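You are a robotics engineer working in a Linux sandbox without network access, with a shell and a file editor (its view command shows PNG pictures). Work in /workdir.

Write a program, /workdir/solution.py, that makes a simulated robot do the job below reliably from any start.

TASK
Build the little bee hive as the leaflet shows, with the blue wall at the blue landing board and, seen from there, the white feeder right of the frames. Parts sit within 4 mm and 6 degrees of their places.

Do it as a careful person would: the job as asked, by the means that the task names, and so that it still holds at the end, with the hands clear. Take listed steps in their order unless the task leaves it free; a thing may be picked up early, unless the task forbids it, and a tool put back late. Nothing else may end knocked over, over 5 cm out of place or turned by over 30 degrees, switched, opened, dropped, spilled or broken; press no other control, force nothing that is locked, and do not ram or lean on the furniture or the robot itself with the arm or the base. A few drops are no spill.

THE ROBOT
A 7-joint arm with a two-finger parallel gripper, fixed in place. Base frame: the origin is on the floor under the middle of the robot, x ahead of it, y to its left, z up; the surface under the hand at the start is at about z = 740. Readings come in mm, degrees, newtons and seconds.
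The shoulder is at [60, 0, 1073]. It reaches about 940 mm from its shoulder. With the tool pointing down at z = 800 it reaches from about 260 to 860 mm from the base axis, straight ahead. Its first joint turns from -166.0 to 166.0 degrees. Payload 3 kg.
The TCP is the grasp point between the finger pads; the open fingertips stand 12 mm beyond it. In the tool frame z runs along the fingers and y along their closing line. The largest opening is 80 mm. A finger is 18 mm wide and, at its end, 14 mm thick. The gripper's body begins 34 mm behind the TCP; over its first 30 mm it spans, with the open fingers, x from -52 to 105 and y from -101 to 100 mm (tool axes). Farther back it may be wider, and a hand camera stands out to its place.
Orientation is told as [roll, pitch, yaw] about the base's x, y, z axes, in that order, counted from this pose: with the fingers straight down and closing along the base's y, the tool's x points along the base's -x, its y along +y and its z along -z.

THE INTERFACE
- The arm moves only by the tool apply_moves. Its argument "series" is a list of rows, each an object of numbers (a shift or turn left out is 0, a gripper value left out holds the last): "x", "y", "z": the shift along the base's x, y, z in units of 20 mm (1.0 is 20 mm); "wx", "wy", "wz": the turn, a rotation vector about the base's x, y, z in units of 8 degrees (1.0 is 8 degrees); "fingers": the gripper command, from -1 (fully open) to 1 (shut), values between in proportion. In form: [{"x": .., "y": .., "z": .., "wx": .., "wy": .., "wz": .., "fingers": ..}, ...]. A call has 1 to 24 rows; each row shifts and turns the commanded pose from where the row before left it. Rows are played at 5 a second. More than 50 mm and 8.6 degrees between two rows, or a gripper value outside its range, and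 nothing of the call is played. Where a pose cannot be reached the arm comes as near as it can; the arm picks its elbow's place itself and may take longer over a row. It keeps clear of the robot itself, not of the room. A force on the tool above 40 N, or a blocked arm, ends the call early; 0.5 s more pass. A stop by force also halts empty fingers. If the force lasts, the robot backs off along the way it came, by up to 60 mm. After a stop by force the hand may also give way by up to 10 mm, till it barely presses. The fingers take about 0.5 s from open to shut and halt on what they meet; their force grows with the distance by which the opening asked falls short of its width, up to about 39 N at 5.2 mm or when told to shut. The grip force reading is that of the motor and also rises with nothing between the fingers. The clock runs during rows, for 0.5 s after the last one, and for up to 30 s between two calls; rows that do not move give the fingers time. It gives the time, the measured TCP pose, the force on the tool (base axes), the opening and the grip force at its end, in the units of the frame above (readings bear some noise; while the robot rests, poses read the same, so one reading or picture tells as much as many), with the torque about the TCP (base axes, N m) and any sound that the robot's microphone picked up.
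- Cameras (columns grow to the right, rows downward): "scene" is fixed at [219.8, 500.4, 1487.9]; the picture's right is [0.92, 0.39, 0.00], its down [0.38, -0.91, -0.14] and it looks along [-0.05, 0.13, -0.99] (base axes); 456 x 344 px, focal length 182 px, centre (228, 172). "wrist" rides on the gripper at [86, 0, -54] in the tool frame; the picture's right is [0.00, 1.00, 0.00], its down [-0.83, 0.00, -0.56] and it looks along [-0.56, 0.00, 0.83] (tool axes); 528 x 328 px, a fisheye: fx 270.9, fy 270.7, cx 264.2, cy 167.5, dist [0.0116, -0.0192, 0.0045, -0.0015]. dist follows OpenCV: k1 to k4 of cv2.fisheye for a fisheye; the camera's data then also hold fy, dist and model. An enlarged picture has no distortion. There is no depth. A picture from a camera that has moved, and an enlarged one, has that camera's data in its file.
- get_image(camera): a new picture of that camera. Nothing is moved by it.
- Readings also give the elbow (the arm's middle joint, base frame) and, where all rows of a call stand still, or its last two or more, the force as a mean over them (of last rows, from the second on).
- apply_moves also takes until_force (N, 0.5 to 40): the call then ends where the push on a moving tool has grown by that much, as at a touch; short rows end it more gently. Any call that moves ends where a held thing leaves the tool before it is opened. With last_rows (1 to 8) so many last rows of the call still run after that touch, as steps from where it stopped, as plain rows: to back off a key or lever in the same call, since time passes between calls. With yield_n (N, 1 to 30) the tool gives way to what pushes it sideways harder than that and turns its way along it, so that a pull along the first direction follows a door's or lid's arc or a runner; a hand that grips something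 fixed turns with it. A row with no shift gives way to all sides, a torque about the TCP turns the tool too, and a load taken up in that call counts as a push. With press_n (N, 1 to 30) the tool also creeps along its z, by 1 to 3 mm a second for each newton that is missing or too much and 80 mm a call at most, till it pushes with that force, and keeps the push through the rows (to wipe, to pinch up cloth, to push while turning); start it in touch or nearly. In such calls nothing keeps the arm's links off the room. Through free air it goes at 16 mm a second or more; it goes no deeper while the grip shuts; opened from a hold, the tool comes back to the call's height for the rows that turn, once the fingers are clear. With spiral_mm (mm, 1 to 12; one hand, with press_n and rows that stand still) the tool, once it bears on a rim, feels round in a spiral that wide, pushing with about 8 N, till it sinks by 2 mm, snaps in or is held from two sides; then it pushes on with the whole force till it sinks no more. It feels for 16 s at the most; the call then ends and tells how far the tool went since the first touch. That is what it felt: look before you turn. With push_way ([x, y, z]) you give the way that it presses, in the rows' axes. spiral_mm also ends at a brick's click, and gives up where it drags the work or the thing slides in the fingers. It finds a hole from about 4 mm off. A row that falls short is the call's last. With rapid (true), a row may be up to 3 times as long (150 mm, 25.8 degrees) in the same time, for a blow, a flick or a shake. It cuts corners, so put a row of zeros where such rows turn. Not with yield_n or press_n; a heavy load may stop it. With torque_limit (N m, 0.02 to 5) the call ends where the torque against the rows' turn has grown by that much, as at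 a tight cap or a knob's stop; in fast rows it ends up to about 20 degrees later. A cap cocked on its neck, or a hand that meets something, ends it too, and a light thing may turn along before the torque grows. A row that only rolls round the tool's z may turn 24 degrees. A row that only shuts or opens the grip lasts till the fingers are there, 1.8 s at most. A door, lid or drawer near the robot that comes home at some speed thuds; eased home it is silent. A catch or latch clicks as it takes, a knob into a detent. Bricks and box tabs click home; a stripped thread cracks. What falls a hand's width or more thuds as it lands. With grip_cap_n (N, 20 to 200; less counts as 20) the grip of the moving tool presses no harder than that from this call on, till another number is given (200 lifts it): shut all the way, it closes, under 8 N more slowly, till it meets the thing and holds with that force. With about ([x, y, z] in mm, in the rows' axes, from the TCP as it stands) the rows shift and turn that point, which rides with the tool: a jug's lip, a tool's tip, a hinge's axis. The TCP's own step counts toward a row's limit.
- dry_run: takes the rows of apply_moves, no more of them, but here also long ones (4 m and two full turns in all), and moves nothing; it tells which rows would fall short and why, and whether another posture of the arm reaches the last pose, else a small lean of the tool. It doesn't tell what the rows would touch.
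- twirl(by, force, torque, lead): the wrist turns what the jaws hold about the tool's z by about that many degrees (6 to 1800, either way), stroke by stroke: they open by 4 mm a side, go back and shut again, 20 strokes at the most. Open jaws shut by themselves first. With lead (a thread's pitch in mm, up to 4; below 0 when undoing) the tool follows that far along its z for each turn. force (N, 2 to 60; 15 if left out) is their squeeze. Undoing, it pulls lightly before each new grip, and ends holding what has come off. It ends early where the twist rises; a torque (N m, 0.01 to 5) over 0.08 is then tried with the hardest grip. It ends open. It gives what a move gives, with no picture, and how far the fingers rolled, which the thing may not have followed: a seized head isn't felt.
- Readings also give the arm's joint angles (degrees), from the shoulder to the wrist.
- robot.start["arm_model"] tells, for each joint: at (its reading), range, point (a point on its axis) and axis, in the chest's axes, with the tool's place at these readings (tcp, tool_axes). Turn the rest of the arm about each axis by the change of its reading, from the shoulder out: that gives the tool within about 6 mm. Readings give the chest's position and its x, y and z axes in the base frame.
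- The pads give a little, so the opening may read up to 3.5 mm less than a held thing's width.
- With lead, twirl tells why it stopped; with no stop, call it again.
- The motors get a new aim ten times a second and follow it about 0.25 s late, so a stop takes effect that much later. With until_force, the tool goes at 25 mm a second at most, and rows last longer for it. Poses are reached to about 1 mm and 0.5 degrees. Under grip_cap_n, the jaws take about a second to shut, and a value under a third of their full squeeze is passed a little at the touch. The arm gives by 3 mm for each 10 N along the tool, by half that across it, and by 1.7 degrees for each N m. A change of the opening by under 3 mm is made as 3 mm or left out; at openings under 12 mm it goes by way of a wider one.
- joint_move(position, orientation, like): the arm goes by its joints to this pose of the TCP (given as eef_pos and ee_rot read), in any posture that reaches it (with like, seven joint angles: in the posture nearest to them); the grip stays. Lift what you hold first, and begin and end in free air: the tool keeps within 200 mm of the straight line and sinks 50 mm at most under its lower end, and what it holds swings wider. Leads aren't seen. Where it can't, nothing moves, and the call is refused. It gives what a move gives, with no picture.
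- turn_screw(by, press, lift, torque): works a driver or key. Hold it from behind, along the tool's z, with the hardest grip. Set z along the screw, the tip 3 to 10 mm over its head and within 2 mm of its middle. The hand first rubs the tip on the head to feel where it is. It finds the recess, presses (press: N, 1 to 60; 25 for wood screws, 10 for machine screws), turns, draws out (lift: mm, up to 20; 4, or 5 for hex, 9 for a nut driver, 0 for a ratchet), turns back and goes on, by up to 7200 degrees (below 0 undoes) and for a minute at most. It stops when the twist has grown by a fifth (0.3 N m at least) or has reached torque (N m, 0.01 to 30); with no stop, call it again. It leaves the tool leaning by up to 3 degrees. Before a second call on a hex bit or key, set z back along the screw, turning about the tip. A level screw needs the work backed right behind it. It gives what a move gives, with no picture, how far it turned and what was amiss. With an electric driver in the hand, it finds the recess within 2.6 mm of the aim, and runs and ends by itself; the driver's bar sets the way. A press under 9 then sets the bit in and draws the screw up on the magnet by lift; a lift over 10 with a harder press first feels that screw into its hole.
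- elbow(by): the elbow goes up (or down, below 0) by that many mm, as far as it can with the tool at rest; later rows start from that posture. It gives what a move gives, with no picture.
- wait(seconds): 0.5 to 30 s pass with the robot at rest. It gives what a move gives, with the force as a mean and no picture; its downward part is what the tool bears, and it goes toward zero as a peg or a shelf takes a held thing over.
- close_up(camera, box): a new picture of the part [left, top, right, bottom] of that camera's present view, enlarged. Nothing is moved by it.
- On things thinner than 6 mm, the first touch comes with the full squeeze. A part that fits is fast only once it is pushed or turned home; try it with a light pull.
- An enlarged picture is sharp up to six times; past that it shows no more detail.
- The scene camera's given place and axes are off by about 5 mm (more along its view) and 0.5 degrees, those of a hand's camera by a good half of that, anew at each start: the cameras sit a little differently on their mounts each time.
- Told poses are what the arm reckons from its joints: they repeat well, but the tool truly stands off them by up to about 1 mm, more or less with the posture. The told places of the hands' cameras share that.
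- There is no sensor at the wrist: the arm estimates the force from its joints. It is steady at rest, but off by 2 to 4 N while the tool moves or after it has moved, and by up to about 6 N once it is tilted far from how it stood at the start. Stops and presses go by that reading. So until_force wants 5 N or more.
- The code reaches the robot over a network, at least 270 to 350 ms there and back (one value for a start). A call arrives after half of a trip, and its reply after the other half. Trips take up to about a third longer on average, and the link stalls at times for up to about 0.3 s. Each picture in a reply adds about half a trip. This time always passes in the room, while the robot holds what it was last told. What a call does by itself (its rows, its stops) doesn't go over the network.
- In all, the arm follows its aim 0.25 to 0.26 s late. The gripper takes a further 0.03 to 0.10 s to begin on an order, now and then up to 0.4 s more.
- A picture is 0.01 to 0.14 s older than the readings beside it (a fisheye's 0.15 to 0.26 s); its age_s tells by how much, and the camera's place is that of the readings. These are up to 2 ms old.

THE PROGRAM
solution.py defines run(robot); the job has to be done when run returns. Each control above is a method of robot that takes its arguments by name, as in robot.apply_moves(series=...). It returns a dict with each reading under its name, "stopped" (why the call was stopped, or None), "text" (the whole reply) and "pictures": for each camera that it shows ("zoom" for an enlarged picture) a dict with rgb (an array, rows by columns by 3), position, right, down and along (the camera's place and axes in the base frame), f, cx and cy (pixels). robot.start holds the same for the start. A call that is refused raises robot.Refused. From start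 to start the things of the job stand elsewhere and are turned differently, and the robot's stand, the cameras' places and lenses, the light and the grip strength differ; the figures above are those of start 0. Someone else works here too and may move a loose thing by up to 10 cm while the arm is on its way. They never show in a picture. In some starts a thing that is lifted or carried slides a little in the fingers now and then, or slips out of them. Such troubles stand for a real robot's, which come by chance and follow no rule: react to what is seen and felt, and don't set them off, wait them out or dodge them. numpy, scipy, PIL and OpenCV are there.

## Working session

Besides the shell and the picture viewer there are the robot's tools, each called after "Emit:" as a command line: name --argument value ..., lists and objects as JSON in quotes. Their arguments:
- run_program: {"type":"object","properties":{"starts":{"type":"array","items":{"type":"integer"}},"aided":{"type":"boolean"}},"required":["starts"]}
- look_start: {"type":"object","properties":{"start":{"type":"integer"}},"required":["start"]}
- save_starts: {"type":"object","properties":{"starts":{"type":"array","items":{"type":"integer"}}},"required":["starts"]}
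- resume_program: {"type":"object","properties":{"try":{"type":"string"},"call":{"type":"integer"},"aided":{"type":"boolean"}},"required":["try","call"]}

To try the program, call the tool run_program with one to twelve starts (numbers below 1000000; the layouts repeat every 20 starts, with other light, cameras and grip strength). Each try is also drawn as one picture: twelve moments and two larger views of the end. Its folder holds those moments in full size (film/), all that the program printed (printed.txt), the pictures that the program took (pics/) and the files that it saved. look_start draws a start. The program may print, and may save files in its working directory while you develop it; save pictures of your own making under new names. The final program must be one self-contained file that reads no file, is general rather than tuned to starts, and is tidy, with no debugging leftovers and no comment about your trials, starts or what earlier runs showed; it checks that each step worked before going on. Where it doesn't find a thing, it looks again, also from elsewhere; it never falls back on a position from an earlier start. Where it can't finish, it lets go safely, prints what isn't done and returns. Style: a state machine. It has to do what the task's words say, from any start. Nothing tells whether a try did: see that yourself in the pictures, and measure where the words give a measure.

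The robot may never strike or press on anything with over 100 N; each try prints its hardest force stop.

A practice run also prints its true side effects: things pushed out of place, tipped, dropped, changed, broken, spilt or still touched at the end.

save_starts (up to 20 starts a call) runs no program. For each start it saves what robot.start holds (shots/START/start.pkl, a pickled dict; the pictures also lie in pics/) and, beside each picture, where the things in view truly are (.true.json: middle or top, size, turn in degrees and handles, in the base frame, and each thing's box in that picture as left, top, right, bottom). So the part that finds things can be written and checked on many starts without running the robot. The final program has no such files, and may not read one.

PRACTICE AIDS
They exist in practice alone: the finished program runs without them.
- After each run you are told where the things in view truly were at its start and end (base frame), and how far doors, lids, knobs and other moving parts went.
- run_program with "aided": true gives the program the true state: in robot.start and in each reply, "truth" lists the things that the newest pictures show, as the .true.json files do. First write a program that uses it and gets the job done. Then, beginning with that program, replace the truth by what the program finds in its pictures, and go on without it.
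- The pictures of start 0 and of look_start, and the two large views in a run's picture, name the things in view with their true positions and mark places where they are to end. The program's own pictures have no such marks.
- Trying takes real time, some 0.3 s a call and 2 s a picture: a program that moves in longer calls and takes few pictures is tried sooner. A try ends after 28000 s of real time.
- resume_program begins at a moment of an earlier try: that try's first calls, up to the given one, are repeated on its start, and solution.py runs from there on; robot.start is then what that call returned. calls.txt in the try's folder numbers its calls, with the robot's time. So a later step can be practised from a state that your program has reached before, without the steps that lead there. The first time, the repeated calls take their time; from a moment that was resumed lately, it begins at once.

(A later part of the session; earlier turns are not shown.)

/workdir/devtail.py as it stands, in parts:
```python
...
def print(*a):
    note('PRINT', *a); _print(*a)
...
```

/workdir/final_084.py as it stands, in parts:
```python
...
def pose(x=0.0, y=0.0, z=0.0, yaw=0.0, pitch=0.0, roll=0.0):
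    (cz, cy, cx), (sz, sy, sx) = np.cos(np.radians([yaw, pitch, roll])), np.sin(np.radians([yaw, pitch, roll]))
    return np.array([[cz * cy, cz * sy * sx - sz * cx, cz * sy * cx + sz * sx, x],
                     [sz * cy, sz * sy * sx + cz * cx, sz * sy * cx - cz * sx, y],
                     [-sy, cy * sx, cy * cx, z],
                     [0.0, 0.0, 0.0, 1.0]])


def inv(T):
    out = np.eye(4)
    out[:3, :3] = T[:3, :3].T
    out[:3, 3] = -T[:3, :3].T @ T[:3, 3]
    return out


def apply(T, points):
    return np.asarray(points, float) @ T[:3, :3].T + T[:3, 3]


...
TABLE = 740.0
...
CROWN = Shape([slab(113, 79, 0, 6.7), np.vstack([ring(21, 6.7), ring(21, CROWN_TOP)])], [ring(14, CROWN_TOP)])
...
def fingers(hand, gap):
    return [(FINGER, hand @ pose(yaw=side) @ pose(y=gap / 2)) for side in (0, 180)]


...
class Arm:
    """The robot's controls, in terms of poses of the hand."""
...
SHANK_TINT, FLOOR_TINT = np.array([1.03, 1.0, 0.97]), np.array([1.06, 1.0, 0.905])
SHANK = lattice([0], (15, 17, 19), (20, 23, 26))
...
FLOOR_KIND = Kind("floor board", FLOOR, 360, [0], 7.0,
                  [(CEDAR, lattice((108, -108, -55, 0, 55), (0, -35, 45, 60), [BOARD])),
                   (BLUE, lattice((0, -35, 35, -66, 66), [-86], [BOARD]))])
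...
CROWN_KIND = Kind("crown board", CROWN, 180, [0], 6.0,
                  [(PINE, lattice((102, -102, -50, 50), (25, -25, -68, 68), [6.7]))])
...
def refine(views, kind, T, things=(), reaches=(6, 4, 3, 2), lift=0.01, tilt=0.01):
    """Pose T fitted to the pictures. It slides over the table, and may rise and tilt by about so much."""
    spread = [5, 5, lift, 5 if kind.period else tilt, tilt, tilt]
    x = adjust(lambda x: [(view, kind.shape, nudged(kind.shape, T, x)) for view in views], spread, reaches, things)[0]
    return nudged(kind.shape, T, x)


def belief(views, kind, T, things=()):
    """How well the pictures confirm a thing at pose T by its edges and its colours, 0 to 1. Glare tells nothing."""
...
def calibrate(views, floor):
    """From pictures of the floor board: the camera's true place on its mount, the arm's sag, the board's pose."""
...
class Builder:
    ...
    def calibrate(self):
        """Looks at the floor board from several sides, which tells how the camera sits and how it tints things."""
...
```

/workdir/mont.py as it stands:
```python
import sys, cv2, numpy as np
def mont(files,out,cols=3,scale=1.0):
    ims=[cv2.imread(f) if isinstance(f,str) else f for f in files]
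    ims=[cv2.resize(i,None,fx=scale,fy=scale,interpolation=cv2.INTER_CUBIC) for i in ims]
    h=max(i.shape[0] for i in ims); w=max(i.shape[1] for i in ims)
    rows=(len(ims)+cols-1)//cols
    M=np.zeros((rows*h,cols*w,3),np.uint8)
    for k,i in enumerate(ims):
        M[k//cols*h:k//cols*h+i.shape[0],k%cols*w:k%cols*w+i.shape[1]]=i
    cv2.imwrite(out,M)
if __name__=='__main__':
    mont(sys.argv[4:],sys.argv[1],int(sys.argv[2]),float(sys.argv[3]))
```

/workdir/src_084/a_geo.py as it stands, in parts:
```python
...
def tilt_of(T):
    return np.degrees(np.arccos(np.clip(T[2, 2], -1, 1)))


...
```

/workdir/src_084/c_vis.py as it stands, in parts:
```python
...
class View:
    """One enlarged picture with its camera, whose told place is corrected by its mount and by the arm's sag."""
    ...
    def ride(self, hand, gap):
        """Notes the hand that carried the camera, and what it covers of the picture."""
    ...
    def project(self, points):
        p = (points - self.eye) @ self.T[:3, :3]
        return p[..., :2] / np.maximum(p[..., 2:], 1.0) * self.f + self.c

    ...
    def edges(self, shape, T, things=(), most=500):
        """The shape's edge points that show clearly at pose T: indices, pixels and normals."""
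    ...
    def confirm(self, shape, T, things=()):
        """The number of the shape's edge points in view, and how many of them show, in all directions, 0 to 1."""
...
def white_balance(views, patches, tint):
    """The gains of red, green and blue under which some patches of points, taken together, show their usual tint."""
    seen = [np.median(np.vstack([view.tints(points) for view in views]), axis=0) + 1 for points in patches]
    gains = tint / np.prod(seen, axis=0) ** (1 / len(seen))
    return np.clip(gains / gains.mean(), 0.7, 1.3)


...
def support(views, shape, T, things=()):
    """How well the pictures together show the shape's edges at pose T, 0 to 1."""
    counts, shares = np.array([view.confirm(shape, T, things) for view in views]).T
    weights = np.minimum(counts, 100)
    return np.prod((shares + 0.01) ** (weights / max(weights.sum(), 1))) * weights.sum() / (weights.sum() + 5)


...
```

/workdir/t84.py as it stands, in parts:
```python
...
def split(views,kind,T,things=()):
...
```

View /workdir/pics/m.png

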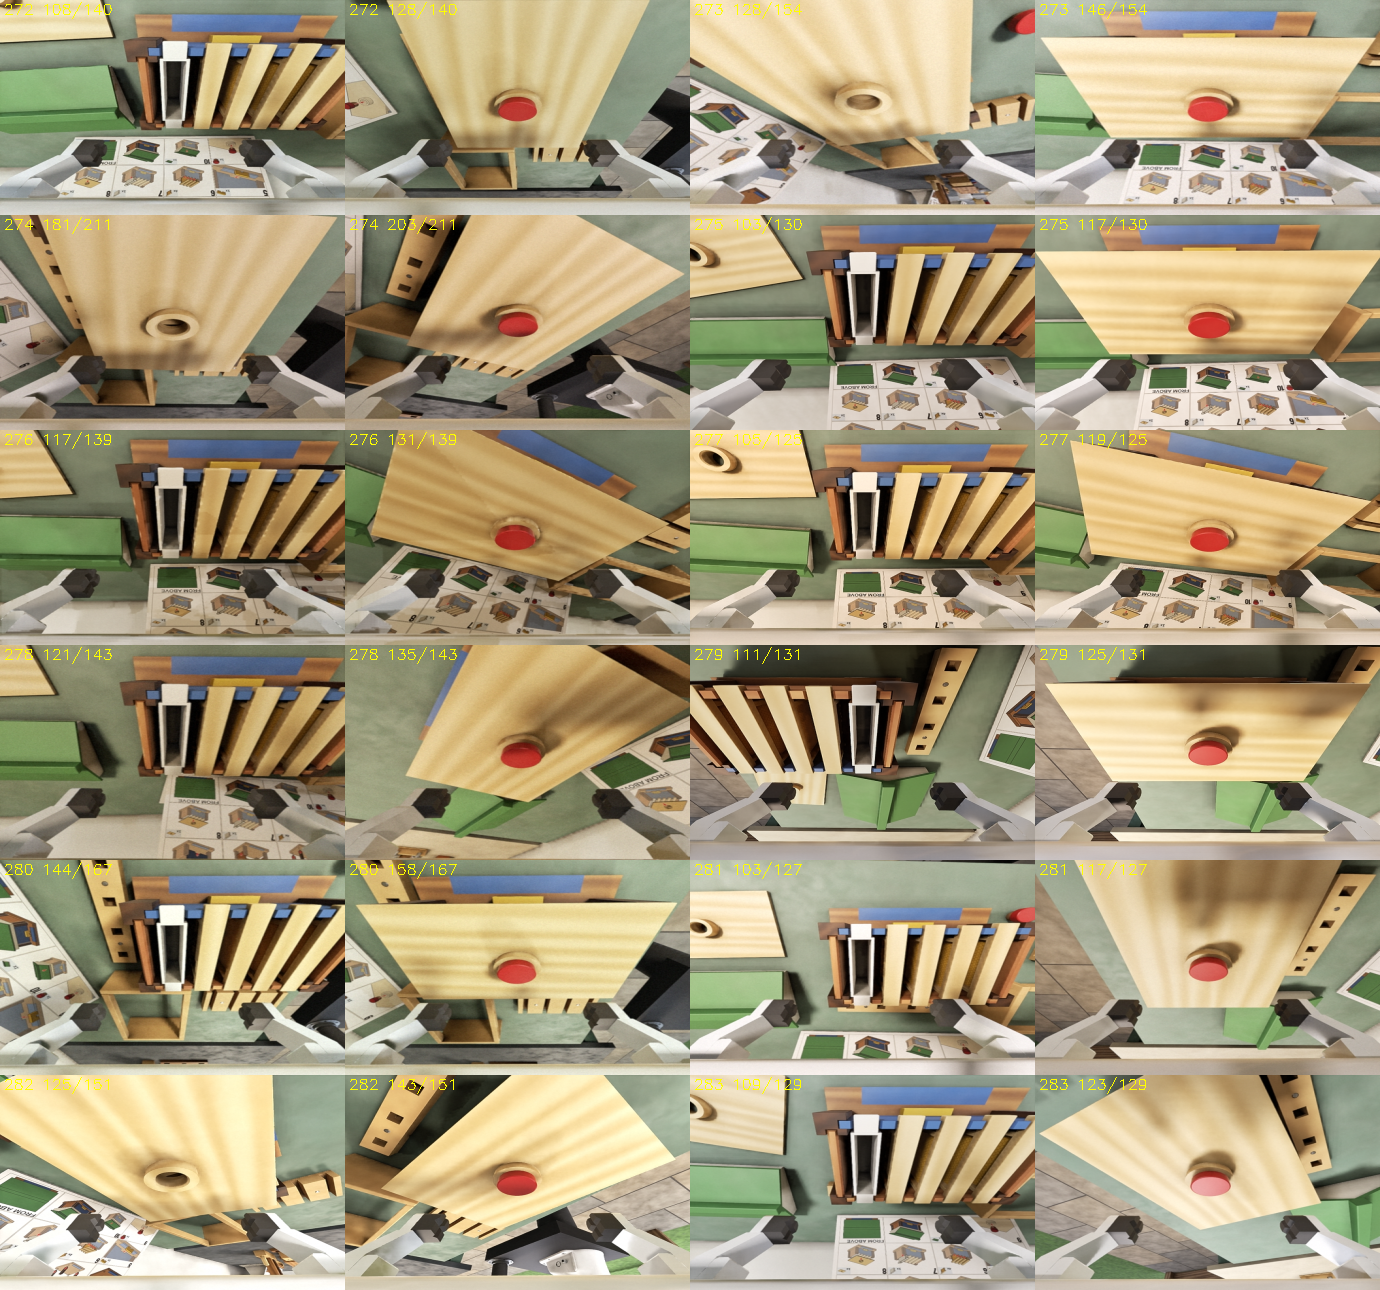

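```bash
cd /workdir && python - <<'EOF'
import numpy as np,glob,cv2
from mont import mont
ims=[]
for k in (273,274,282):
    d=f'runs/084_start{k}'
    C=[l.split() for l in open(d+'/calls.txt') if l[0].isdigit()]
    F=sorted(glob.glob(d+'/pics/*_zoom.png'),key=lambda f:int(f.split('/')[-1].split('_')[0]))
    U=[i for i,c in enumerate(C) if c[3]=='close_up']
    V=[n for n,i in enumerate(U) if all(c[3]=='apply_moves' for c in C[i-8:i])]
    print(k,V)
    for n in V[-6:-2]+[V[-3]+1,V[-3]+2,V[-2]-3,V[-2]-1]:
        im=cv2.resize(cv2.imread(F[n]),(345,215),interpolation=cv2.INTER_AREA); cv2.putText(im,f'{k} {n}/{len(F)}',(3,14),0,0.5,(0,255,255),1); ims.append(im)
mont(ims,'pics/m.png',4,1.0)
EOF
```

```text
273 [0, 1, 2, 40, 45, 50, 59, 94, 99, 104, 109, 114, 123, 128, 137, 146, 153]
274 [0, 1, 2, 64, 69, 77, 91, 124, 129, 134, 139, 144, 149, 181, 190, 203, 210]
282 [0, 1, 2, 34, 53, 58, 63, 95, 100, 105, 110, 115, 120, 125, 134, 143, 150]
```

View /workdir/pics/m.png

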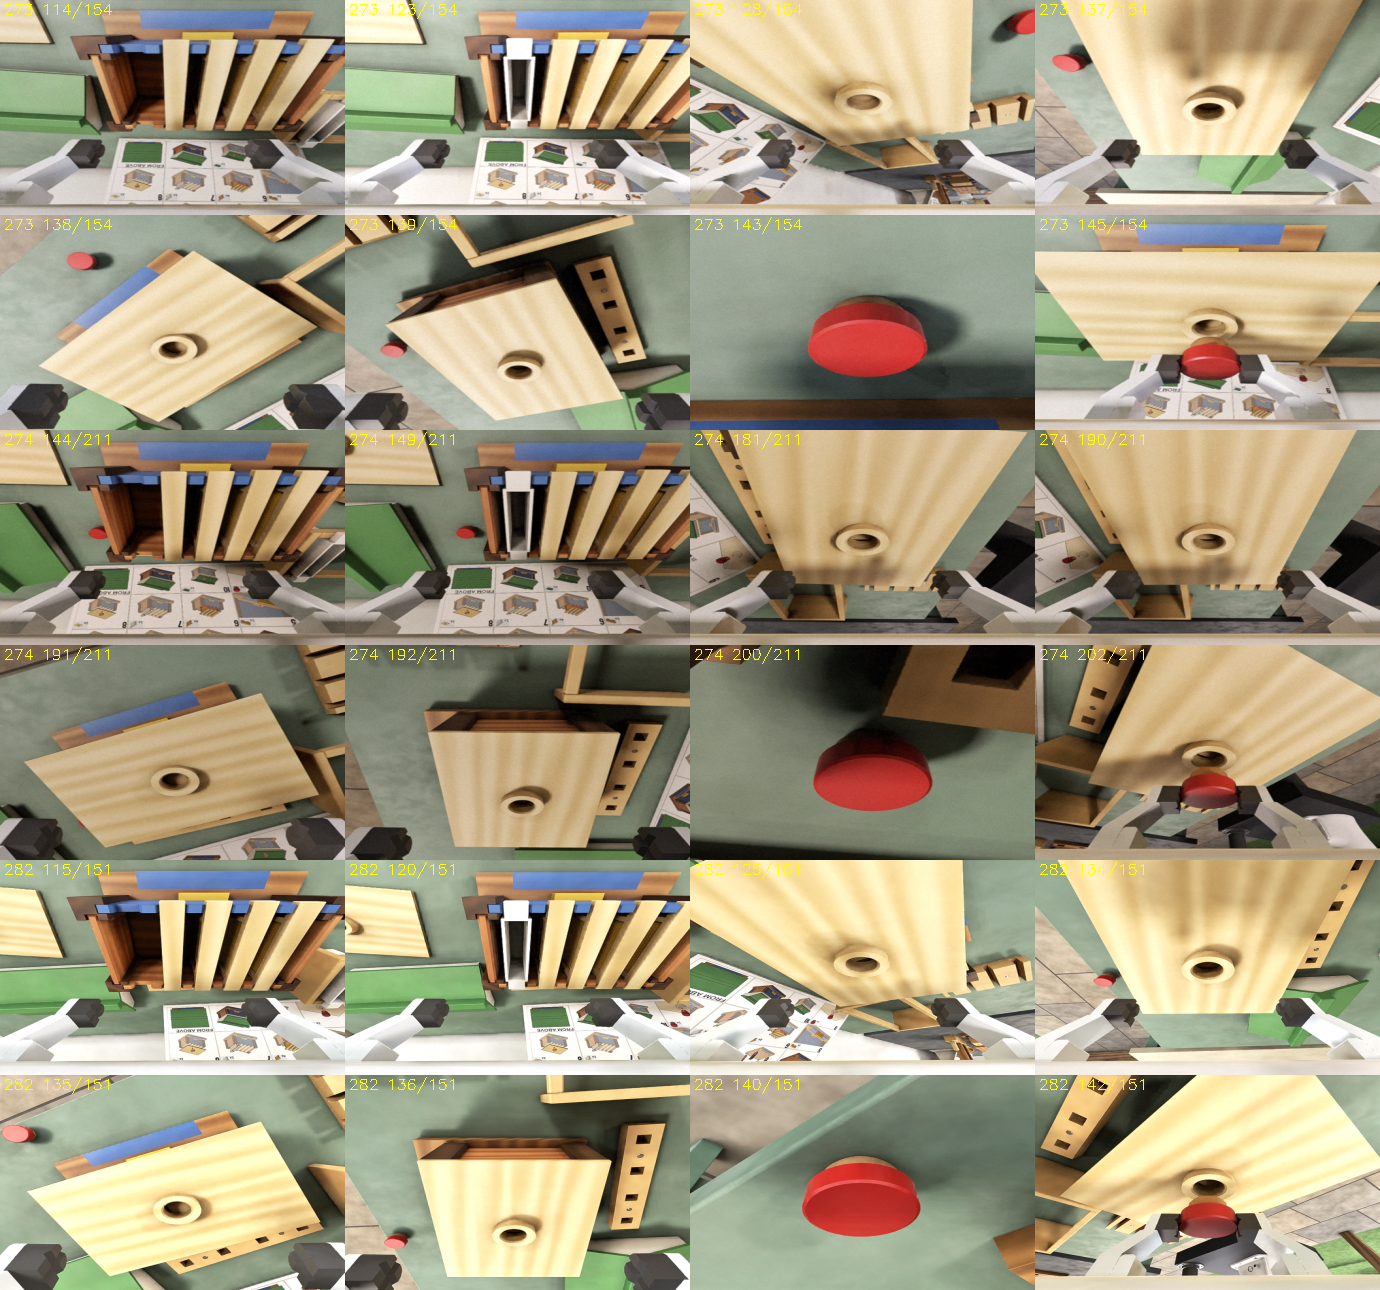

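```bash
cd /workdir && python fv.py 084_start274 'range(150,180)' 6 230; sed -n 1,140p src/f_find.py
```

```text
211


# ---------------------------------------------------------------- finding the parts

# Ranges of hue, saturation and brightness.
CEDAR = (10, 38, 0.28, 0.9, 0.25, 1.0)
BLUE = (198, 250, 0.14, 1.0, 0.15, 1.0)
DARK = (0, 38, 0.2, 0.9, 0.05, 0.66)
PINE = (30, 68, 0.06, 0.58, 0.5, 1.0)
COMB = (24, 52, 0.5, 1.0, 0.12, 1.0)
WHITE = (-30, 330, 0.0, 0.27, 0.55, 1.0)
YELLOW = (39, 66, 0.33, 1.0, 0.4, 1.0)
RED = (-18, 14, 0.27, 1.0, 0.25, 1.0)
GREEN = (78, 140, 0.22, 1.0, 0.15, 1.0)
GLARE = (-30, 330, 0.0, 0.3, 0.95, 1.0)

# Red, green and blue of the fingers' white shanks, and of the floor board's wood and paint taken together.
SHANK_TINT, FLOOR_TINT = np.array([1.03, 1.0, 0.97]), np.array([1.06, 1.0, 0.905])
SHANK = lattice([0], (15, 17, 19), (20, 23, 26))


class Kind:
    """A kind of thing: its shape, its period about z, the heights it stands at and the step of a search for it.

    Spots are points that show their colour from above when it stands, those of its body do so however it lies.
    Twists are turns about z after which it looks much the same.
    """

    def __init__(self, name, shape, period, levels, step, spots, body=None, twists=(0,)):
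        self.name, self.shape, self.period, self.step, self.twists = name, shape, period, step, twists
        self.spots, self.body = spots, body or spots
        self.rests = [pose(z=TABLE + level) for level in levels]

    def outline(self, T):
        """The indices of the edge points that border on upward faces at pose T: lengthwise ones, and the others."""
        shape, up = self.shape, T[2, :3]
        i = np.flatnonzero(shape.sharp & (np.maximum(shape.n1 @ up, shape.n2 @ up) > 0.45))
        i = i[~shape.hides(5000 * up, shape.points[i])]
        along = np.abs(shape.tangents[i])
        lengthwise = along[:, along.sum(0).argmax()] > 0.7
        return i[lengthwise], i[~lengthwise]

    def colours(self, view, T, shifts):
        """For pose T under each of the shifts, how many spots are in view and how many show their colour."""
        seen, right = np.zeros((2, len(shifts)))
        for colour, points in self.spots:
            uv = view.project(apply(T, points)[:, None] + shifts)
            seen += view.inside(uv).mean(0) / len(self.spots)
            right += view.coloured(colour, uv).mean(0) / len(self.spots)
        return seen, right


TEETH = lattice((-18, -86, -54, 18, 54, 86), [0], [103])
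LONG_WALL = lattice((0, -84, 84, -42, 42), [0], (52, 20, 84))
FLOOR_KIND = Kind("floor board", FLOOR, 360, [0], 7.0,
                  [(CEDAR, lattice((108, -108, -55, 0, 55), (0, -35, 45, 60), [BOARD])),
                   (BLUE, lattice((0, -35, 35, -66, 66), [-86], [BOARD]))])
POST_KIND = Kind("post", POST, 360, [BOARD], 1.6, [(DARK, lattice((2, 9), (2, 9), [104]))],
                 [(DARK, np.vstack([[2, 2, 52], lattice((-6, 6), (-6, 6), (97, 8, 70, 35))]))], (0, 90, 180, 270))
END_KIND = Kind("end wall", END_WALL, 180, [6], 2.5, [(CEDAR, lattice((0, -28, 28, -55, 55), [0], [104]))],
                [(CEDAR, lattice((0, -50, 50), [0], (52, 10, 95)))])
BACK_KIND = Kind("notched wall", BACK_WALL, 180, [6], 2.5, [(CEDAR, TEETH)], [(CEDAR, LONG_WALL)])
BLUE_KIND = Kind("blue wall", BLUE_WALL, 180, [6], 2.5, [(BLUE, TEETH)], [(BLUE, LONG_WALL)])
BLOCK_KIND = Kind("entrance block", BLOCK, 360, [0], 2.0, [(YELLOW, lattice((0, -23, 23), [-6], [22]))],
                  [(YELLOW, np.vstack([lattice((0, -22, 22), [-6], (13, 19)), lattice((-15, 15), (-6, 5), [5])]))])
FRAME_KIND = Kind("frame", FRAME, 180, [101.4], 3.0, [(PINE, lattice((0, -35, 35, -70, 70), (-4, 4), [0]))],
                  [(PINE, lattice((0, -35, 35, -68, 68), [0], [-5])), (COMB, lattice((0, -32, 32), [0], (-30, -66)))])
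FEEDER_KIND = Kind("feeder", FEEDER, 180, [101.4, 87.5], 3.0, [(WHITE, lattice((-62, -71, 62, 71), (-4, 4), [0]))],
                   [(WHITE, np.vstack([lattice((-62, -69, 62, 69), [0], [-5]),
                                       lattice((-42, 0, 42), [0], (-45, -75))]))])
CROWN_KIND = Kind("crown board", CROWN, 180, [0], 6.0,
                  [(PINE, lattice((102, -102, -50, 50), (25, -25, -68, 68), [6.7]))])
PLUG_KIND = Kind("plug", PLUG, 0, [0], 2.0, [(RED, np.vstack([[0, 0, PLUG_TOP], ring(10, PLUG_TOP, 6)]))],
                 [(RED, ring(14, 22, 8)), (CEDAR, ring(6, 3, 4))])
ROOF_KIND = Kind("roof", ROOF, 180, [0], 7.0, [(GREEN, lattice((0, -60, 60, -118, 118), (-88, 88), [39])),
                                               (GREEN, lattice((0, -60, 60, -118, 118), [0], [RIDGE]))])
KIT = {ROOF_KIND: 1, CROWN_KIND: 1, BLUE_KIND: 1, BACK_KIND: 1, END_KIND: 2, FEEDER_KIND: 1, FRAME_KIND: 4,
       POST_KIND: 4, BLOCK_KIND: 1, PLUG_KIND: 1}


def candidates(view, kind, rest, centre, span, keep):
    """Poses of a thing resting within span of the centre, as its colours and its outline suggest them."""
    colour, points = kind.spots[0]
    anchor = apply(rest, points[0])
    ticks = np.arange(-span, span + kind.step, kind.step)
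    places = lattice(centre[0] + ticks, centre[1] + ticks, [0])
    uv = view.project(places + anchor[2] * UP)
    scale = view.f / (view.eye[2] - anchor[2])
    blur = float(np.clip(round(kind.step * scale * 0.5), 1, 6))
    border = np.ones((int(24 * scale),) * 2, np.uint8)
    edged = cv2.dilate((view.slope(1.0)[..., ::2].sum(2) > 0.015).astype(np.uint8), border)
    places = places[view.coloured(colour, uv) & view.pick(edged, uv)]
    rest = shifted(rest, -anchor * [1, 1, 0])
    i = np.concatenate([part[np.linspace(0, len(part) - 1, n).astype(int)]
                        for part, n in zip(kind.outline(rest), (45, 25))])
    reach = np.linalg.norm(apply(rest, kind.shape.corners)[:, :2], axis=1).max()
    count = int(np.radians(kind.period) * reach / kind.step / 2.2 / 4 + 1) * 4
    found = []
    for yaw in np.arange(count if kind.period else 1) * kind.period / count:
        T = pose(yaw=yaw) @ rest
        seen, right = kind.colours(view, T, places)
        shifts = places[(seen > 0.5) & (right > 0.84 * seen)][:30000]
        for chosen, most in ((i[::7], 400), (i, 12 * keep)):
            if len(shifts):
                edge = apply(T, kind.shape.points[chosen]) + shifts[:, None]
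                uv = view.project(edge)
                along = unit(view.project(edge + kind.shape.tangents[chosen] @ T[:3, :3].T) - uv)
                contrast = view.contrast(uv, along[..., ::-1] * [1, -1], blur)
                visible = view.inside(uv)
                score = np.sum(np.sqrt(np.minimum(contrast, 0.3)) * visible, 1) / (visible.sum(1) + len(chosen) / 10)
                order = np.argsort(-score)[:most]
                shifts, score = shifts[order], score[order]
        found += [(score[k], shifted(T, shift)) for k, shift in enumerate(shifts)]
    best = []
    for _, T in sorted(found, key=lambda f: -f[0])[:400 * keep]:
        if len(best) < keep and not any(alike(kind, T, U, 3 * kind.step + 4) for U in best):
            best.append(T)
    return best


def alike(kind, A, B, within):
    """Whether two poses of a kind are the same but for its symmetry."""
    D = inv(A) @ B
    turn = wrap(yaw_of(D), kind.period) if kind.period else 0.0
    return (np.linalg.norm(apply(D, kind.shape.centre) - kind.shape.centre) < within and tilt_of(D) < 30
            and np.radians(abs(turn)) * kind.shape.radius < 2 * within)


def slid(T, x):
    """Pose T, shifted over the table by x[0], x[1] and turned about its own origin by x[2]."""
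    return pose(*(T[:3, 3] + [x[0], x[1], 0]), x[2]) @ pose(*-T[:3, 3]) @ T


def nudged(shape, T, x):
    """Pose T, shifted by x[:3] and turned by x[3:] about the shape's middle, in base axes."""
    centre = apply(T, shape.centre)
    return pose(*(centre + x[:3]), *x[3:]) @ pose(*-centre) @ T


def refine(views, kind, T, things=(), reaches=(6, 4, 3, 2), lift=0.01, tilt=0.01):
```

View /workdir/pics/m.png

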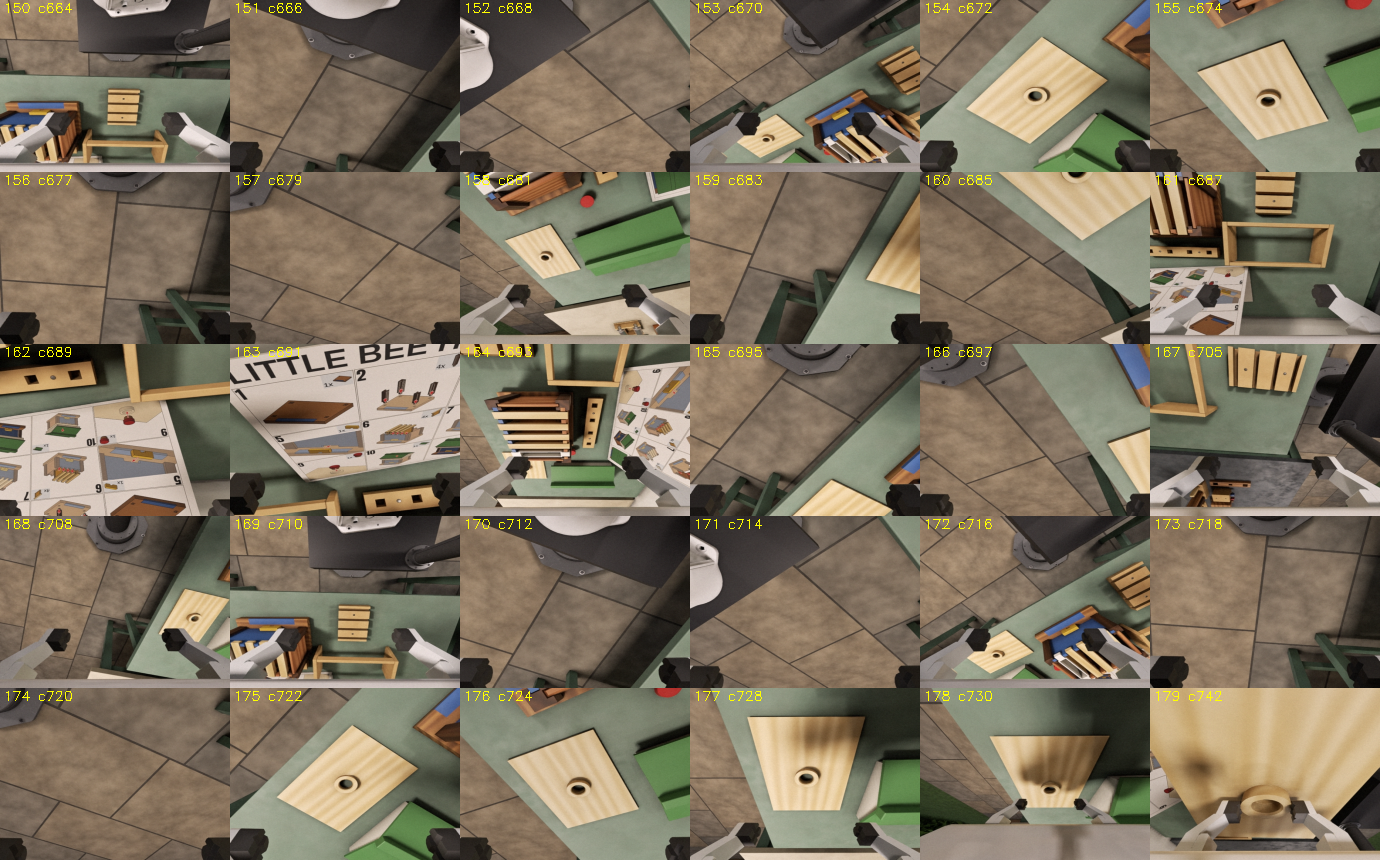

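```bash
cd /workdir && sed -n 140,215p src/f_find.py; sed -n 1,60p src/c_vis.py; cat runs/084_start274/pics/672_zoom.json | head -c 600; python fv.py 084_start274 'range(0,48)' 8 172
```

```text
def refine(views, kind, T, things=(), reaches=(6, 4, 3, 2), lift=0.01, tilt=0.01):
    """Pose T fitted to the pictures. It slides over the table, and may rise and tilt by about so much."""
    spread = [5, 5, lift, 5 if kind.period else tilt, tilt, tilt]
    x = adjust(lambda x: [(view, kind.shape, nudged(kind.shape, T, x)) for view in views], spread, reaches, things)[0]
    return nudged(kind.shape, T, x)


def belief(views, kind, T, things=()):
    """How well the pictures confirm a thing at pose T by its edges and its colours, 0 to 1. Glare tells nothing."""
    def colours(groups):
        seen, right = np.zeros((2, len(groups)))
        for view, (k, (colour, points)) in itertools.product(views, enumerate(groups)):
            points = apply(T, points)
            uv = view.project(points[view.unhidden(points, things)])
            shown = view.coloured(colour, uv)
            seen[k] += np.sum(shown | (view.inside(uv) & ~view.coloured(GLARE, uv)))
            right[k] += shown.sum()
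        return np.mean((right + 0.5) / (seen + 1))

    return support(views, kind.shape, T, things) * max(colours(kind.spots), colours(kind.body))


def overlaps(shape, T, things):
    core = apply(T, [solid.mean(0) for solid in shape.solids])
    return (clearance([(shape, T)], things, 1.0) < -2.5
            or any(other.gap_to(apply(inv(U), core), 1.0) < -1 for other, U in things))


def locate(views, kind, centre, span, things=(), count=1):
    """Up to count things of a kind within span of the centre, as (belief, pose), the likeliest first."""
    tried, rated = [], []
    for view, rest in itertools.product(views, kind.rests):
        for T in candidates(view, kind, rest, centre, span, count + 2):
            if not any(alike(kind, T, U, 2 * kind.step) for U in tried) and not overlaps(kind.shape, T, things):
                U = refine(views, kind, refine([view], kind, T, things, (6, 3)), things, (4, 3, 2))
                tried += [T, U]
                rated.append((belief(views, kind, U, things), U))
    found = []
    for rating, T in sorted(rated, key=lambda r: -r[0]):
        if len(found) < count and not overlaps(kind.shape, T, [*things, *((kind.shape, U) for _, U in found)]):
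            found.append((rating, T))
    return found


def calibrate(views, floor):
    """From pictures of the floor board: the camera's true place on its mount, the arm's sag, the board's pose."""
    def layout(x):
        for view in views:
            view.remount(pose(*x[3:9]), x[9])
        return [(view, FLOOR, slid(floor, x)) for view in views]

    x = adjust(layout, [8, 8, 2, 4, 4, 8, 0.5, 0.5, 0.5, 0.6], (14, 10, 7, 5, 3, 2, 2))[0]
    return pose(*x[3:9]), x[9], slid(floor, x)


def fit_in_hand(view, shape, held, down, search=True):
    """A held thing's pose in the hand's frame, and the share of its edges that were found.

    It may have slid from the pose `held` along down, and swung between the pads. In the search for
    that, the less likely a pose is, the better it has to fit.
    """
    def fit(T):
        x, share, _ = adjust(lambda x: [(view, shape, pose(*x) @ T)], [2, 0.7, 2, 0.3, 1.0, 0.3], (6, 4, 3, 2, 2))
        return pose(*x) @ T, share

    def best_of(slides, turns, across, keep):
        poses = [shifted(pose(pitch=turn * min(60 / shape.radius, 2)) @ held, slide * down)
                 for slide in slides for turn in turns]
        shifts = lattice(np.arange(-2, 2.1, 0.8), np.arange(-across, across + 0.1, 0.8), np.arange(-1.6, 1.7, 0.8))
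        starts = sweep([view], shape, poses, shifts @ [down, np.cross(down, [0, 1, 0]), [0, 1, 0]], 0.6, keep=keep)
        return max(map(fit, starts), key=lambda f: f[1], default=(held, 0))

    down = unit(down * [1, 0, 1])
    best, share = max(fit(held), best_of([0], [0], 1.6, 3), key=lambda f: f[1])
    depths = np.arange(0, 25, 4.8)
    for slides, turns, across, margin in ((depths, [0], 1.6, 0.04), (depths, range(-10, 11), 6.4, 0.15)):


# ---------------------------------------------------------------- pictures and edge fitting

SHADE_AND_HUE = np.array([[1 / 3, 1 / 3, 1 / 3], [1.2, -1.2, 0.0], [0.4, 0.4, -0.8]])


class View:
    """One enlarged picture with its camera, whose told place is corrected by its mount and by the arm's sag."""

    def __init__(self, picture, mount=np.eye(4), sag=0.0, gains=1.0):
        self.rgb = picture["rgb"]
        self.height, self.width = self.rgb.shape[:2]
        self.told = np.eye(4)
        axes = np.array([picture["right"], picture["down"], picture["along"]], float).T
        self.told[:3, :3] = Rotation.from_matrix(axes).as_matrix()
        self.told[:3, 3] = picture["position"]
        self.f = float(picture["f"])
        self.c = np.array([picture["cx"], picture["cy"]], float) - PIXEL_CENTRE
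        self.remount(mount, sag)
        self.balance(gains)
        self.hand = self.twin = None
        self.clear = np.ones((self.height, self.width), np.uint8)
        self.slopes = {}

    def remount(self, mount, sag):
        self.T = shifted(self.told @ mount, -sag * UP)
        self.eye = self.T[:3, 3]

    def balance(self, gains):
        self.gains, self.masks = np.float32(gains), {}

    def ride(self, hand, gap):
        """Notes the hand that carried the camera, and what it covers of the picture."""
        self.hand = hand
        self.clear[max(0, int(self.c[1] + 0.78 * self.f)):] = 0
        for shape, T in fingers(hand, gap):
            for solid in shape.solids:
                cv2.fillConvexPoly(self.clear, cv2.convexHull(self.project(apply(T, solid)).astype(np.int32)), 0)
        self.clear = cv2.erode(self.clear, None, iterations=int(self.f / 40))

    def in_hand(self, twin):
        """The picture with its camera placed in the hand's frame, and with only the edges that its twin shows too."""
        view = copy.copy(self)
        view.T = inv(self.hand) @ self.T
        view.eye, view.twin = view.T[:3, 3], twin
        return view

    def project(self, points):
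        p = (points - self.eye) @ self.T[:3, :3]
        return p[..., :2] / np.maximum(p[..., 2:], 1.0) * self.f + self.c

    def pick(self, layer, uv):
        """The layer's values at these pixels, 0 at the picture's border and beyond it."""
        inside = ((uv >= 3) & (uv <= np.array([self.width, self.height]) - 4)).all(-1)
        at = (uv * inside[..., None] + 0.5).astype(int)
        return (layer[at[..., 1], at[..., 0]] > 0) & inside

    def inside(self, uv):
        return self.pick(self.clear, uv)
{"position": [513.3, 374.7, 1125.3], "right": [-0.6405, 0.7679, 0.0034], "down": [0.7442, 0.6197, 0.2492], "along": [0.1893, 0.1622, -0.9685], "f": 475.3, "cx": 263.1, "cy": 291.6, "age_s": 0.208}211
```

View /workdir/pics/m.png

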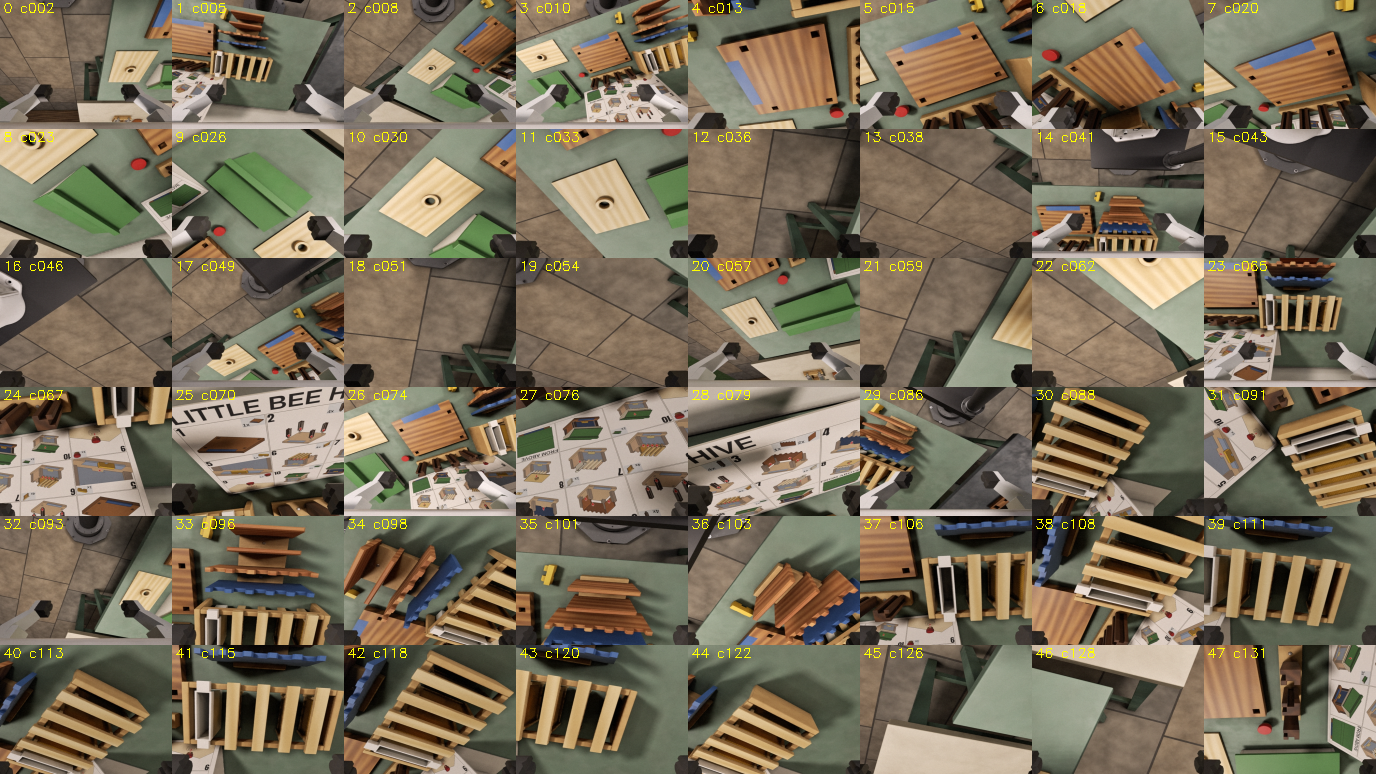

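```bash
cd /workdir && sed -n 60,135p src/c_vis.py; grep -n "def white_balance" -A16 src/*.py; cat > t101.py <<'EOF'
import glob,json,cv2,pickle,sys
from final_084 import *
d='runs/084_start274'
F=sorted(glob.glob(d+'/pics/*_zoom.png'),key=lambda f:int(f.split('/')[-1].split('_')[0]))
def load(f):
    p=json.load(open(f[:-3]+'json')); p['rgb']=cv2.imread(f)[...,::-1].copy(); return p
S=pickle.load(open(sorted(glob.glob('shots/*/start.pkl'))[0],'rb'))
class R: start=S
cam=Arm(R()).camera
def V(i,mount=np.eye(4),sag=0,g=1.0):
    v=View(load(F[i]),mount,sag,g); v.ride(v.T@inv(cam@mount),80); return v
v0=V(0); g0=white_balance([v0],[apply(T,SHANK) for _,T in fingers(v0.hand,80)],SHANK_TINT)
vs=[V(i,g=g0) for i in range(1,8)]
mount,sag,floor=calibrate(vs,pose(288,535,TABLE,2))
g=white_balance(vs,[apply(floor,p) for _,p in FLOOR_KIND.spots],FLOOR_TINT); print(g0,g,mount[:3,3],sag,floor[:2,3])
if __name__=='__main__':
  for pair in ((10,11),(154,155),(175,176)):
    W=[V(i,mount,sag,g) for i in pair]; T=refine(W,CROWN_KIND,pose(586,436,TABLE,0))
    print(pair,T[:2,3].round(1),'support',round(support(W,CROWN,T),2),'belief',round(belief(W,CROWN_KIND,T),2))
    for v in W:
        uv=v.project(apply(T,CROWN_KIND.spots[0][1])).round().astype(int); rgb=np.float32(v.rgb[uv[:,1],uv[:,0]])/255*g
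        hsv=cv2.cvtColor(np.float32(rgb[None]),cv2.COLOR_RGB2HSV)[0]; print('  hue',hsv[:,0].round(),'sat',hsv[:,1].mean().round(2),'val',hsv[:,2].mean().round(2))
EOF
python t101.py
```

```text
        return self.pick(self.clear, uv)

    def coloured(self, colour, uv):
        """Which of the pixels show the colour: with the white balance or, as overexposed ones do, without it."""
        if colour not in self.masks:
            soft = cv2.GaussianBlur(self.rgb.astype(np.float32) / 255, (0, 0), 0.8)
            mask = np.zeros_like(self.clear)
            for picture in (soft, np.minimum(soft * self.gains, 1)):
                hsv = cv2.cvtColor(picture, cv2.COLOR_RGB2HSV)
                hsv[..., 0] = (hsv[..., 0] + 30) % 360 - 30
                mask |= cv2.inRange(hsv, colour[::2], colour[1::2])
            self.masks[colour] = mask & self.clear
        return self.pick(self.masks[colour], uv)

    def tints(self, points):
        """Red, green and blue at those of the points that fall into the picture."""
        uv = self.project(points).round().astype(int)
        uv = uv[((uv >= 0) & (uv < [self.width, self.height])).all(1)]
        return self.rgb[uv[:, 1], uv[:, 0]]

    def scale(self, points):
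        """Pixels per mm at these points."""
        return self.f / np.maximum((points - self.eye) @ self.T[:3, 2], 1.0)

    def unhidden(self, points, things=()):
        free = np.ones(len(points), bool)
        for shape, T in things:
            back = inv(T)
            eye, local = apply(back, self.eye), apply(back, points)
            rays = unit(local - eye)
            near = free & (np.linalg.norm(np.cross(rays, shape.centre - eye), axis=1) < shape.radius)
            if near.any():
                free[near] = ~shape.hides(eye, local[near])
        return free

    def slope(self, blur):
        """The picture's structure tensor (xx, xy, yy), in which hue counts for more than shade."""
        if blur not in self.slopes:
            picture = self.rgb.astype(np.float32) + 25
            sharp, level = (cv2.GaussianBlur(picture, (0, 0), sigma) for sigma in (blur, 2 * blur + 2))
            gx, gy = (cv2.transform(cv2.Scharr(sharp, -1, dx, 1 - dx, scale=1 / 32) / level, SHADE_AND_HUE)
                      for dx in (1, 0))
            tensor = np.dstack([(gx * gx).sum(2), (gx * gy).sum(2), (gy * gy).sum(2)])
            self.slopes[blur] = tensor * (2 * np.pi * (blur ** 2 + 0.8))
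        return self.slopes[blur]

    def contrast(self, uv, normals, blur):
        """The height of the step across edges with these normals, at pixels uv (edges x tries x 2)."""
        t = cv2.remap(self.slope(blur), uv.astype(np.float32), None, cv2.INTER_LINEAR)
        nx, ny = normals[..., 0], normals[..., 1]
        across = t[..., 0] * nx * nx + 2 * t[..., 1] * nx * ny + t[..., 2] * ny * ny
        height = np.sqrt(np.maximum(across - 1.5 * (t[..., 0] + t[..., 2] - across), 0))
        return height if self.twin is None else np.minimum(height, self.twin.contrast(uv, normals, blur))

    def edges(self, shape, T, things=(), most=500):
        """The shape's edge points that show clearly at pose T: indices, pixels and normals."""
        points = apply(T, shape.points)
        to_eye = unit(apply(inv(T), self.eye) - shape.points)
        f1, f2 = np.sum(shape.n1 * to_eye, axis=1), np.sum(shape.n2 * to_eye, axis=1)
        uv = self.project(points)
        side_on = np.abs(np.sum(shape.tangents * to_eye, axis=1)) < 0.97
        i = np.flatnonzero((np.maximum(f1, f2) > 0.02) & (shape.sharp | (f1 * f2 < 0)) & side_on & self.inside(uv))
        i = i[::len(i) // (2 * most) + 1]
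        i = i[self.unhidden(points[i], [(shape, T), *things])]
        i = i[::len(i) // most + 1]
        along = unit(self.project(points[i] + 0.1 * shape.tangents[i] @ T[:3, :3].T) - uv[i])
        return i, uv[i], along[:, ::-1] * [1, -1]

    def profile(self, uv, normals, steps):
        """The contrast across edges, at so many pixels along their normals."""
        along = normals[:, None, ::-1] * [1, -1]
        tries = uv[:, None] + steps[..., None] * normals[:, None]
        return np.mean([self.contrast(tries + k * along, normals[:, None], 0.8) for k in (-1.5, 0, 1.5)], axis=0)

    def confirm(self, shape, T, things=()):
        """The number of the shape's edge points in view, and how many of them show, in all directions, 0 to 1."""
src/c_vis.py:160:def white_balance(views, patches, tint):
src/c_vis.py-161-    """The gains of red, green and blue under which some patches of points, taken together, show their usual tint."""
src/c_vis.py-162-    seen = [np.median(np.vstack([view.tints(points) for view in views]), axis=0) + 1 for points in patches]
src/c_vis.py-163-    gains = tint / np.prod(seen, axis=0) ** (1 / len(seen))
src/c_vis.py-164-    return np.clip(gains / gains.mean(), 0.7, 1.3)
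src/c_vis.py-165-
src/c_vis.py-166-
src/c_vis.py-167-def leverage(normals):
src/c_vis.py-168-    """Weights of edge points, 1 in all, by which edges of a rare direction count as much as the others."""
src/c_vis.py-169-    weights = np.sum(normals @ np.linalg.inv(normals.T @ normals + 2 * np.eye(2)) * normals, axis=1)
src/c_vis.py-170-    return weights / weights.sum()
src/c_vis.py-171-
src/c_vis.py-172-
src/c_vis.py-173-def adjust(layout, spread, reaches=(6, 4, 3, 2, 2), things=(), start=None):
src/c_vis.py-174-    """Fits unknowns to picture edges. layout(x) lists (view, shape, pose); spread is each unknown's prior.
src/c_vis.py-175-
src/c_vis.py-176-    Returns the unknowns, the share of the edge points that were found, and the unknowns' standard errors.
[0.94376431 0.98839913 1.06783657] [0.99431778 1.01208071 0.99360151] [-0.32040345  0.49013951  0.54258552] 1.13436093535412 [287.13824662 535.79963471]
(10, 11) [584.9 436.8] support 0.49 belief 0.48
  hue [40. 39. 41. 42. 40. 42. 39. 39. 40. 40. 41. 40. 39. 38. 41. 40.] sat 0.31 val 0.91
  hue [39. 40. 39. 39. 38. 39. 41. 41. 40. 38. 37. 39. 39. 37. 40. 41.] sat 0.28 val 0.85
(154, 155) [585.1 436.9] support 0.49 belief 0.49
  hue [42. 39. 39. 40. 41. 41. 40. 37. 39. 38. 39. 41. 39. 40. 42. 41.] sat 0.31 val 0.88
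  hue [41. 39. 42. 40. 38. 42. 40. 39. 39. 40. 40. 38. 40. 41. 41. 42.] sat 0.28 val 0.87
(175, 176) [585.1 436.7] support 0.59 belief 0.59
  hue [40. 42. 41. 42. 41. 40. 40. 37. 41. 40. 41. 41. 40. 39. 43. 41.] sat 0.31 val 0.88
  hue [39. 39. 41. 40. 38. 36. 38. 39. 38. 38. 40. 40. 41. 40. 39. 40.] sat 0.28 val 0.85
```

```bash
cd /workdir && sed -n 134,159p src/c_vis.py; sed -n 176,215p src/c_vis.py; cat > t102.py <<'EOF'
from t101 import *
from mont import mont
ims=[]
for pair in ((154,155),):
    W=[V(i,mount,sag,g) for i in pair]; T=refine(W,CROWN_KIND,pose(586,436,TABLE,0))
    for v in W:
        im=cv2.resize(v.rgb[...,::-1],None,fx=1.6,fy=1.6,interpolation=cv2.INTER_CUBIC)
        i,uv,n=v.edges(CROWN,T)
        for p in uv: cv2.circle(im,tuple(map(int,(p+0.5)*1.6)),0,(255,0,0),-1)
        ims.append(im); print(v.confirm(CROWN,T),v.confirm(CROWN,refine([v],CROWN_KIND,T)),v.rgb.shape)
    U=refine(W,CROWN_KIND,T,lift=3,tilt=2); print(U[:3,3],tilt_of(U),support(W,CROWN,U))
cv2.imwrite('pics/m.png',np.hstack([i[:min(j.shape[0] for j in ims)] for i in ims]))
EOF
python t102.py
```

```text
    def confirm(self, shape, T, things=()):
        """The number of the shape's edge points in view, and how many of them show, in all directions, 0 to 1."""
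        i, uv, normals = self.edges(shape, T, things, most=300)
        if len(i) < 8:
            return 0, 1.0
        slack = np.clip(0.7 * self.scale(apply(T, shape.points[i])), 1.2, 5)
        profile = self.profile(uv, normals, np.outer(slack, np.arange(-7, 8) / 3))
        left, mid, right = profile[:, 3:10], profile[:, 4:11], profile[:, 5:12]
        found = np.max(mid * ((mid > left) & (mid >= right)), axis=1) > np.maximum(0.07, profile.max(1) / 4)
        shares = np.linalg.solve(normals.T @ normals + 2 * np.eye(2), normals[found].T @ normals[found])
        return len(i), found.mean() ** 0.85 * max(np.linalg.eigvals(shares).real.min(), 0) ** 0.15

    def snap(self, uv, normals, reach):
        """For each edge point, the way along its normal to the likeliest edge, and that edge's contrast."""
        steps = np.arange(-reach - 1, reach + 1.01, 0.5)
        profile = self.profile(uv, normals, steps)
        left, mid, right = profile[:, :-2], profile[:, 1:-1], profile[:, 2:]
        worth = np.where((mid > left) & (mid >= right), np.sqrt(mid), 0) * np.exp(-1.5 * (steps[1:-1] / reach) ** 2)
        best = np.arange(len(uv)), worth.argmax(1)
        around = np.clip(best[1][:, None] + np.arange(-1, 4), 0, len(steps) - 1)
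        height = np.take_along_axis(profile, around, 1)
        height = np.maximum(height - height[:, [0, -1]].max(1, keepdims=True), 0) + 1e-9
        way = np.sum(height * steps[around], axis=1) / height.sum(1)
        return way, np.where(worth[best] > 0, mid[best], 0)


    Returns the unknowns, the share of the edge points that were found, and the unknowns' standard errors.
    """
    spread = np.asarray(spread, float)
    x = np.zeros(len(spread)) if start is None else np.array(start, float)
    share, errors = 0.0, spread
    for reach in reaches:
        seen, ways, contrasts = [], [], []
        for view, shape, T in layout(x):
            i, uv, normals = view.edges(shape, T, things)
            seen.append((i, uv, normals))
            if len(i):
                way, contrast = view.snap(uv, normals, reach)
                ways.append(way)
                contrasts.append(contrast)
        if sum(map(len, ways)) < 8:
            return x, 0.0, spread
        way, contrast = np.concatenate(ways), np.concatenate(contrasts)

        def moved(y):
            return np.concatenate([np.sum((view.project(apply(T, shape.points[i])) - uv) * normals, axis=1)
                                   for (view, shape, T), (i, uv, normals) in zip(layout(y), seen)])

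        J = np.stack([moved(x + 0.01 * e) / 0.01 for e in np.eye(len(x))], axis=1)
        trust = np.clip((contrast - 0.04) / 0.2, 0, 1)
        step = np.zeros(len(x))
        for tolerance in (reach / 2, reach / 3, reach / 4, reach / 4):
            weight = trust / (1 + ((way - J @ step) / tolerance) ** 2) ** 2
            normal = J.T @ (J * weight[:, None]) + np.diag(spread ** -2.0)
            step = np.linalg.solve(normal, J.T @ (weight * way) - x / spread ** 2)
        x = x + step
        share = leverage(np.vstack([normals for _, _, normals in seen])) @ (
            (np.abs(way - J @ step) < 1.5) & (contrast > 0.07))
        errors = np.sqrt(np.diag(np.linalg.inv(normal)))
    layout(x)
    return x, share, errors


def sweep(views, shape, poses, shifts, step, things=(), keep=1):
    """Tries the shape at each of the poses under each of the shifts, which lie step apart. Returns the best."""
    found = []
[0.94376431 0.98839913 1.06783657] [0.99431778 1.01208071 0.99360151] [-0.32040345  0.49013951  0.54258552] 1.13436093535412 [287.13824662 535.79963471]
(202, np.float64(0.9200673760847083)) (202, np.float64(0.9200670518918727)) (528, 528, 3)
(275, np.float64(0.2667220886688835)) (244, np.float64(0.8037971211538767)) (528, 528, 3)
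[585.1725812  437.14871492 739.10222455] 0.3993067157304296 0.8099503022231898
```

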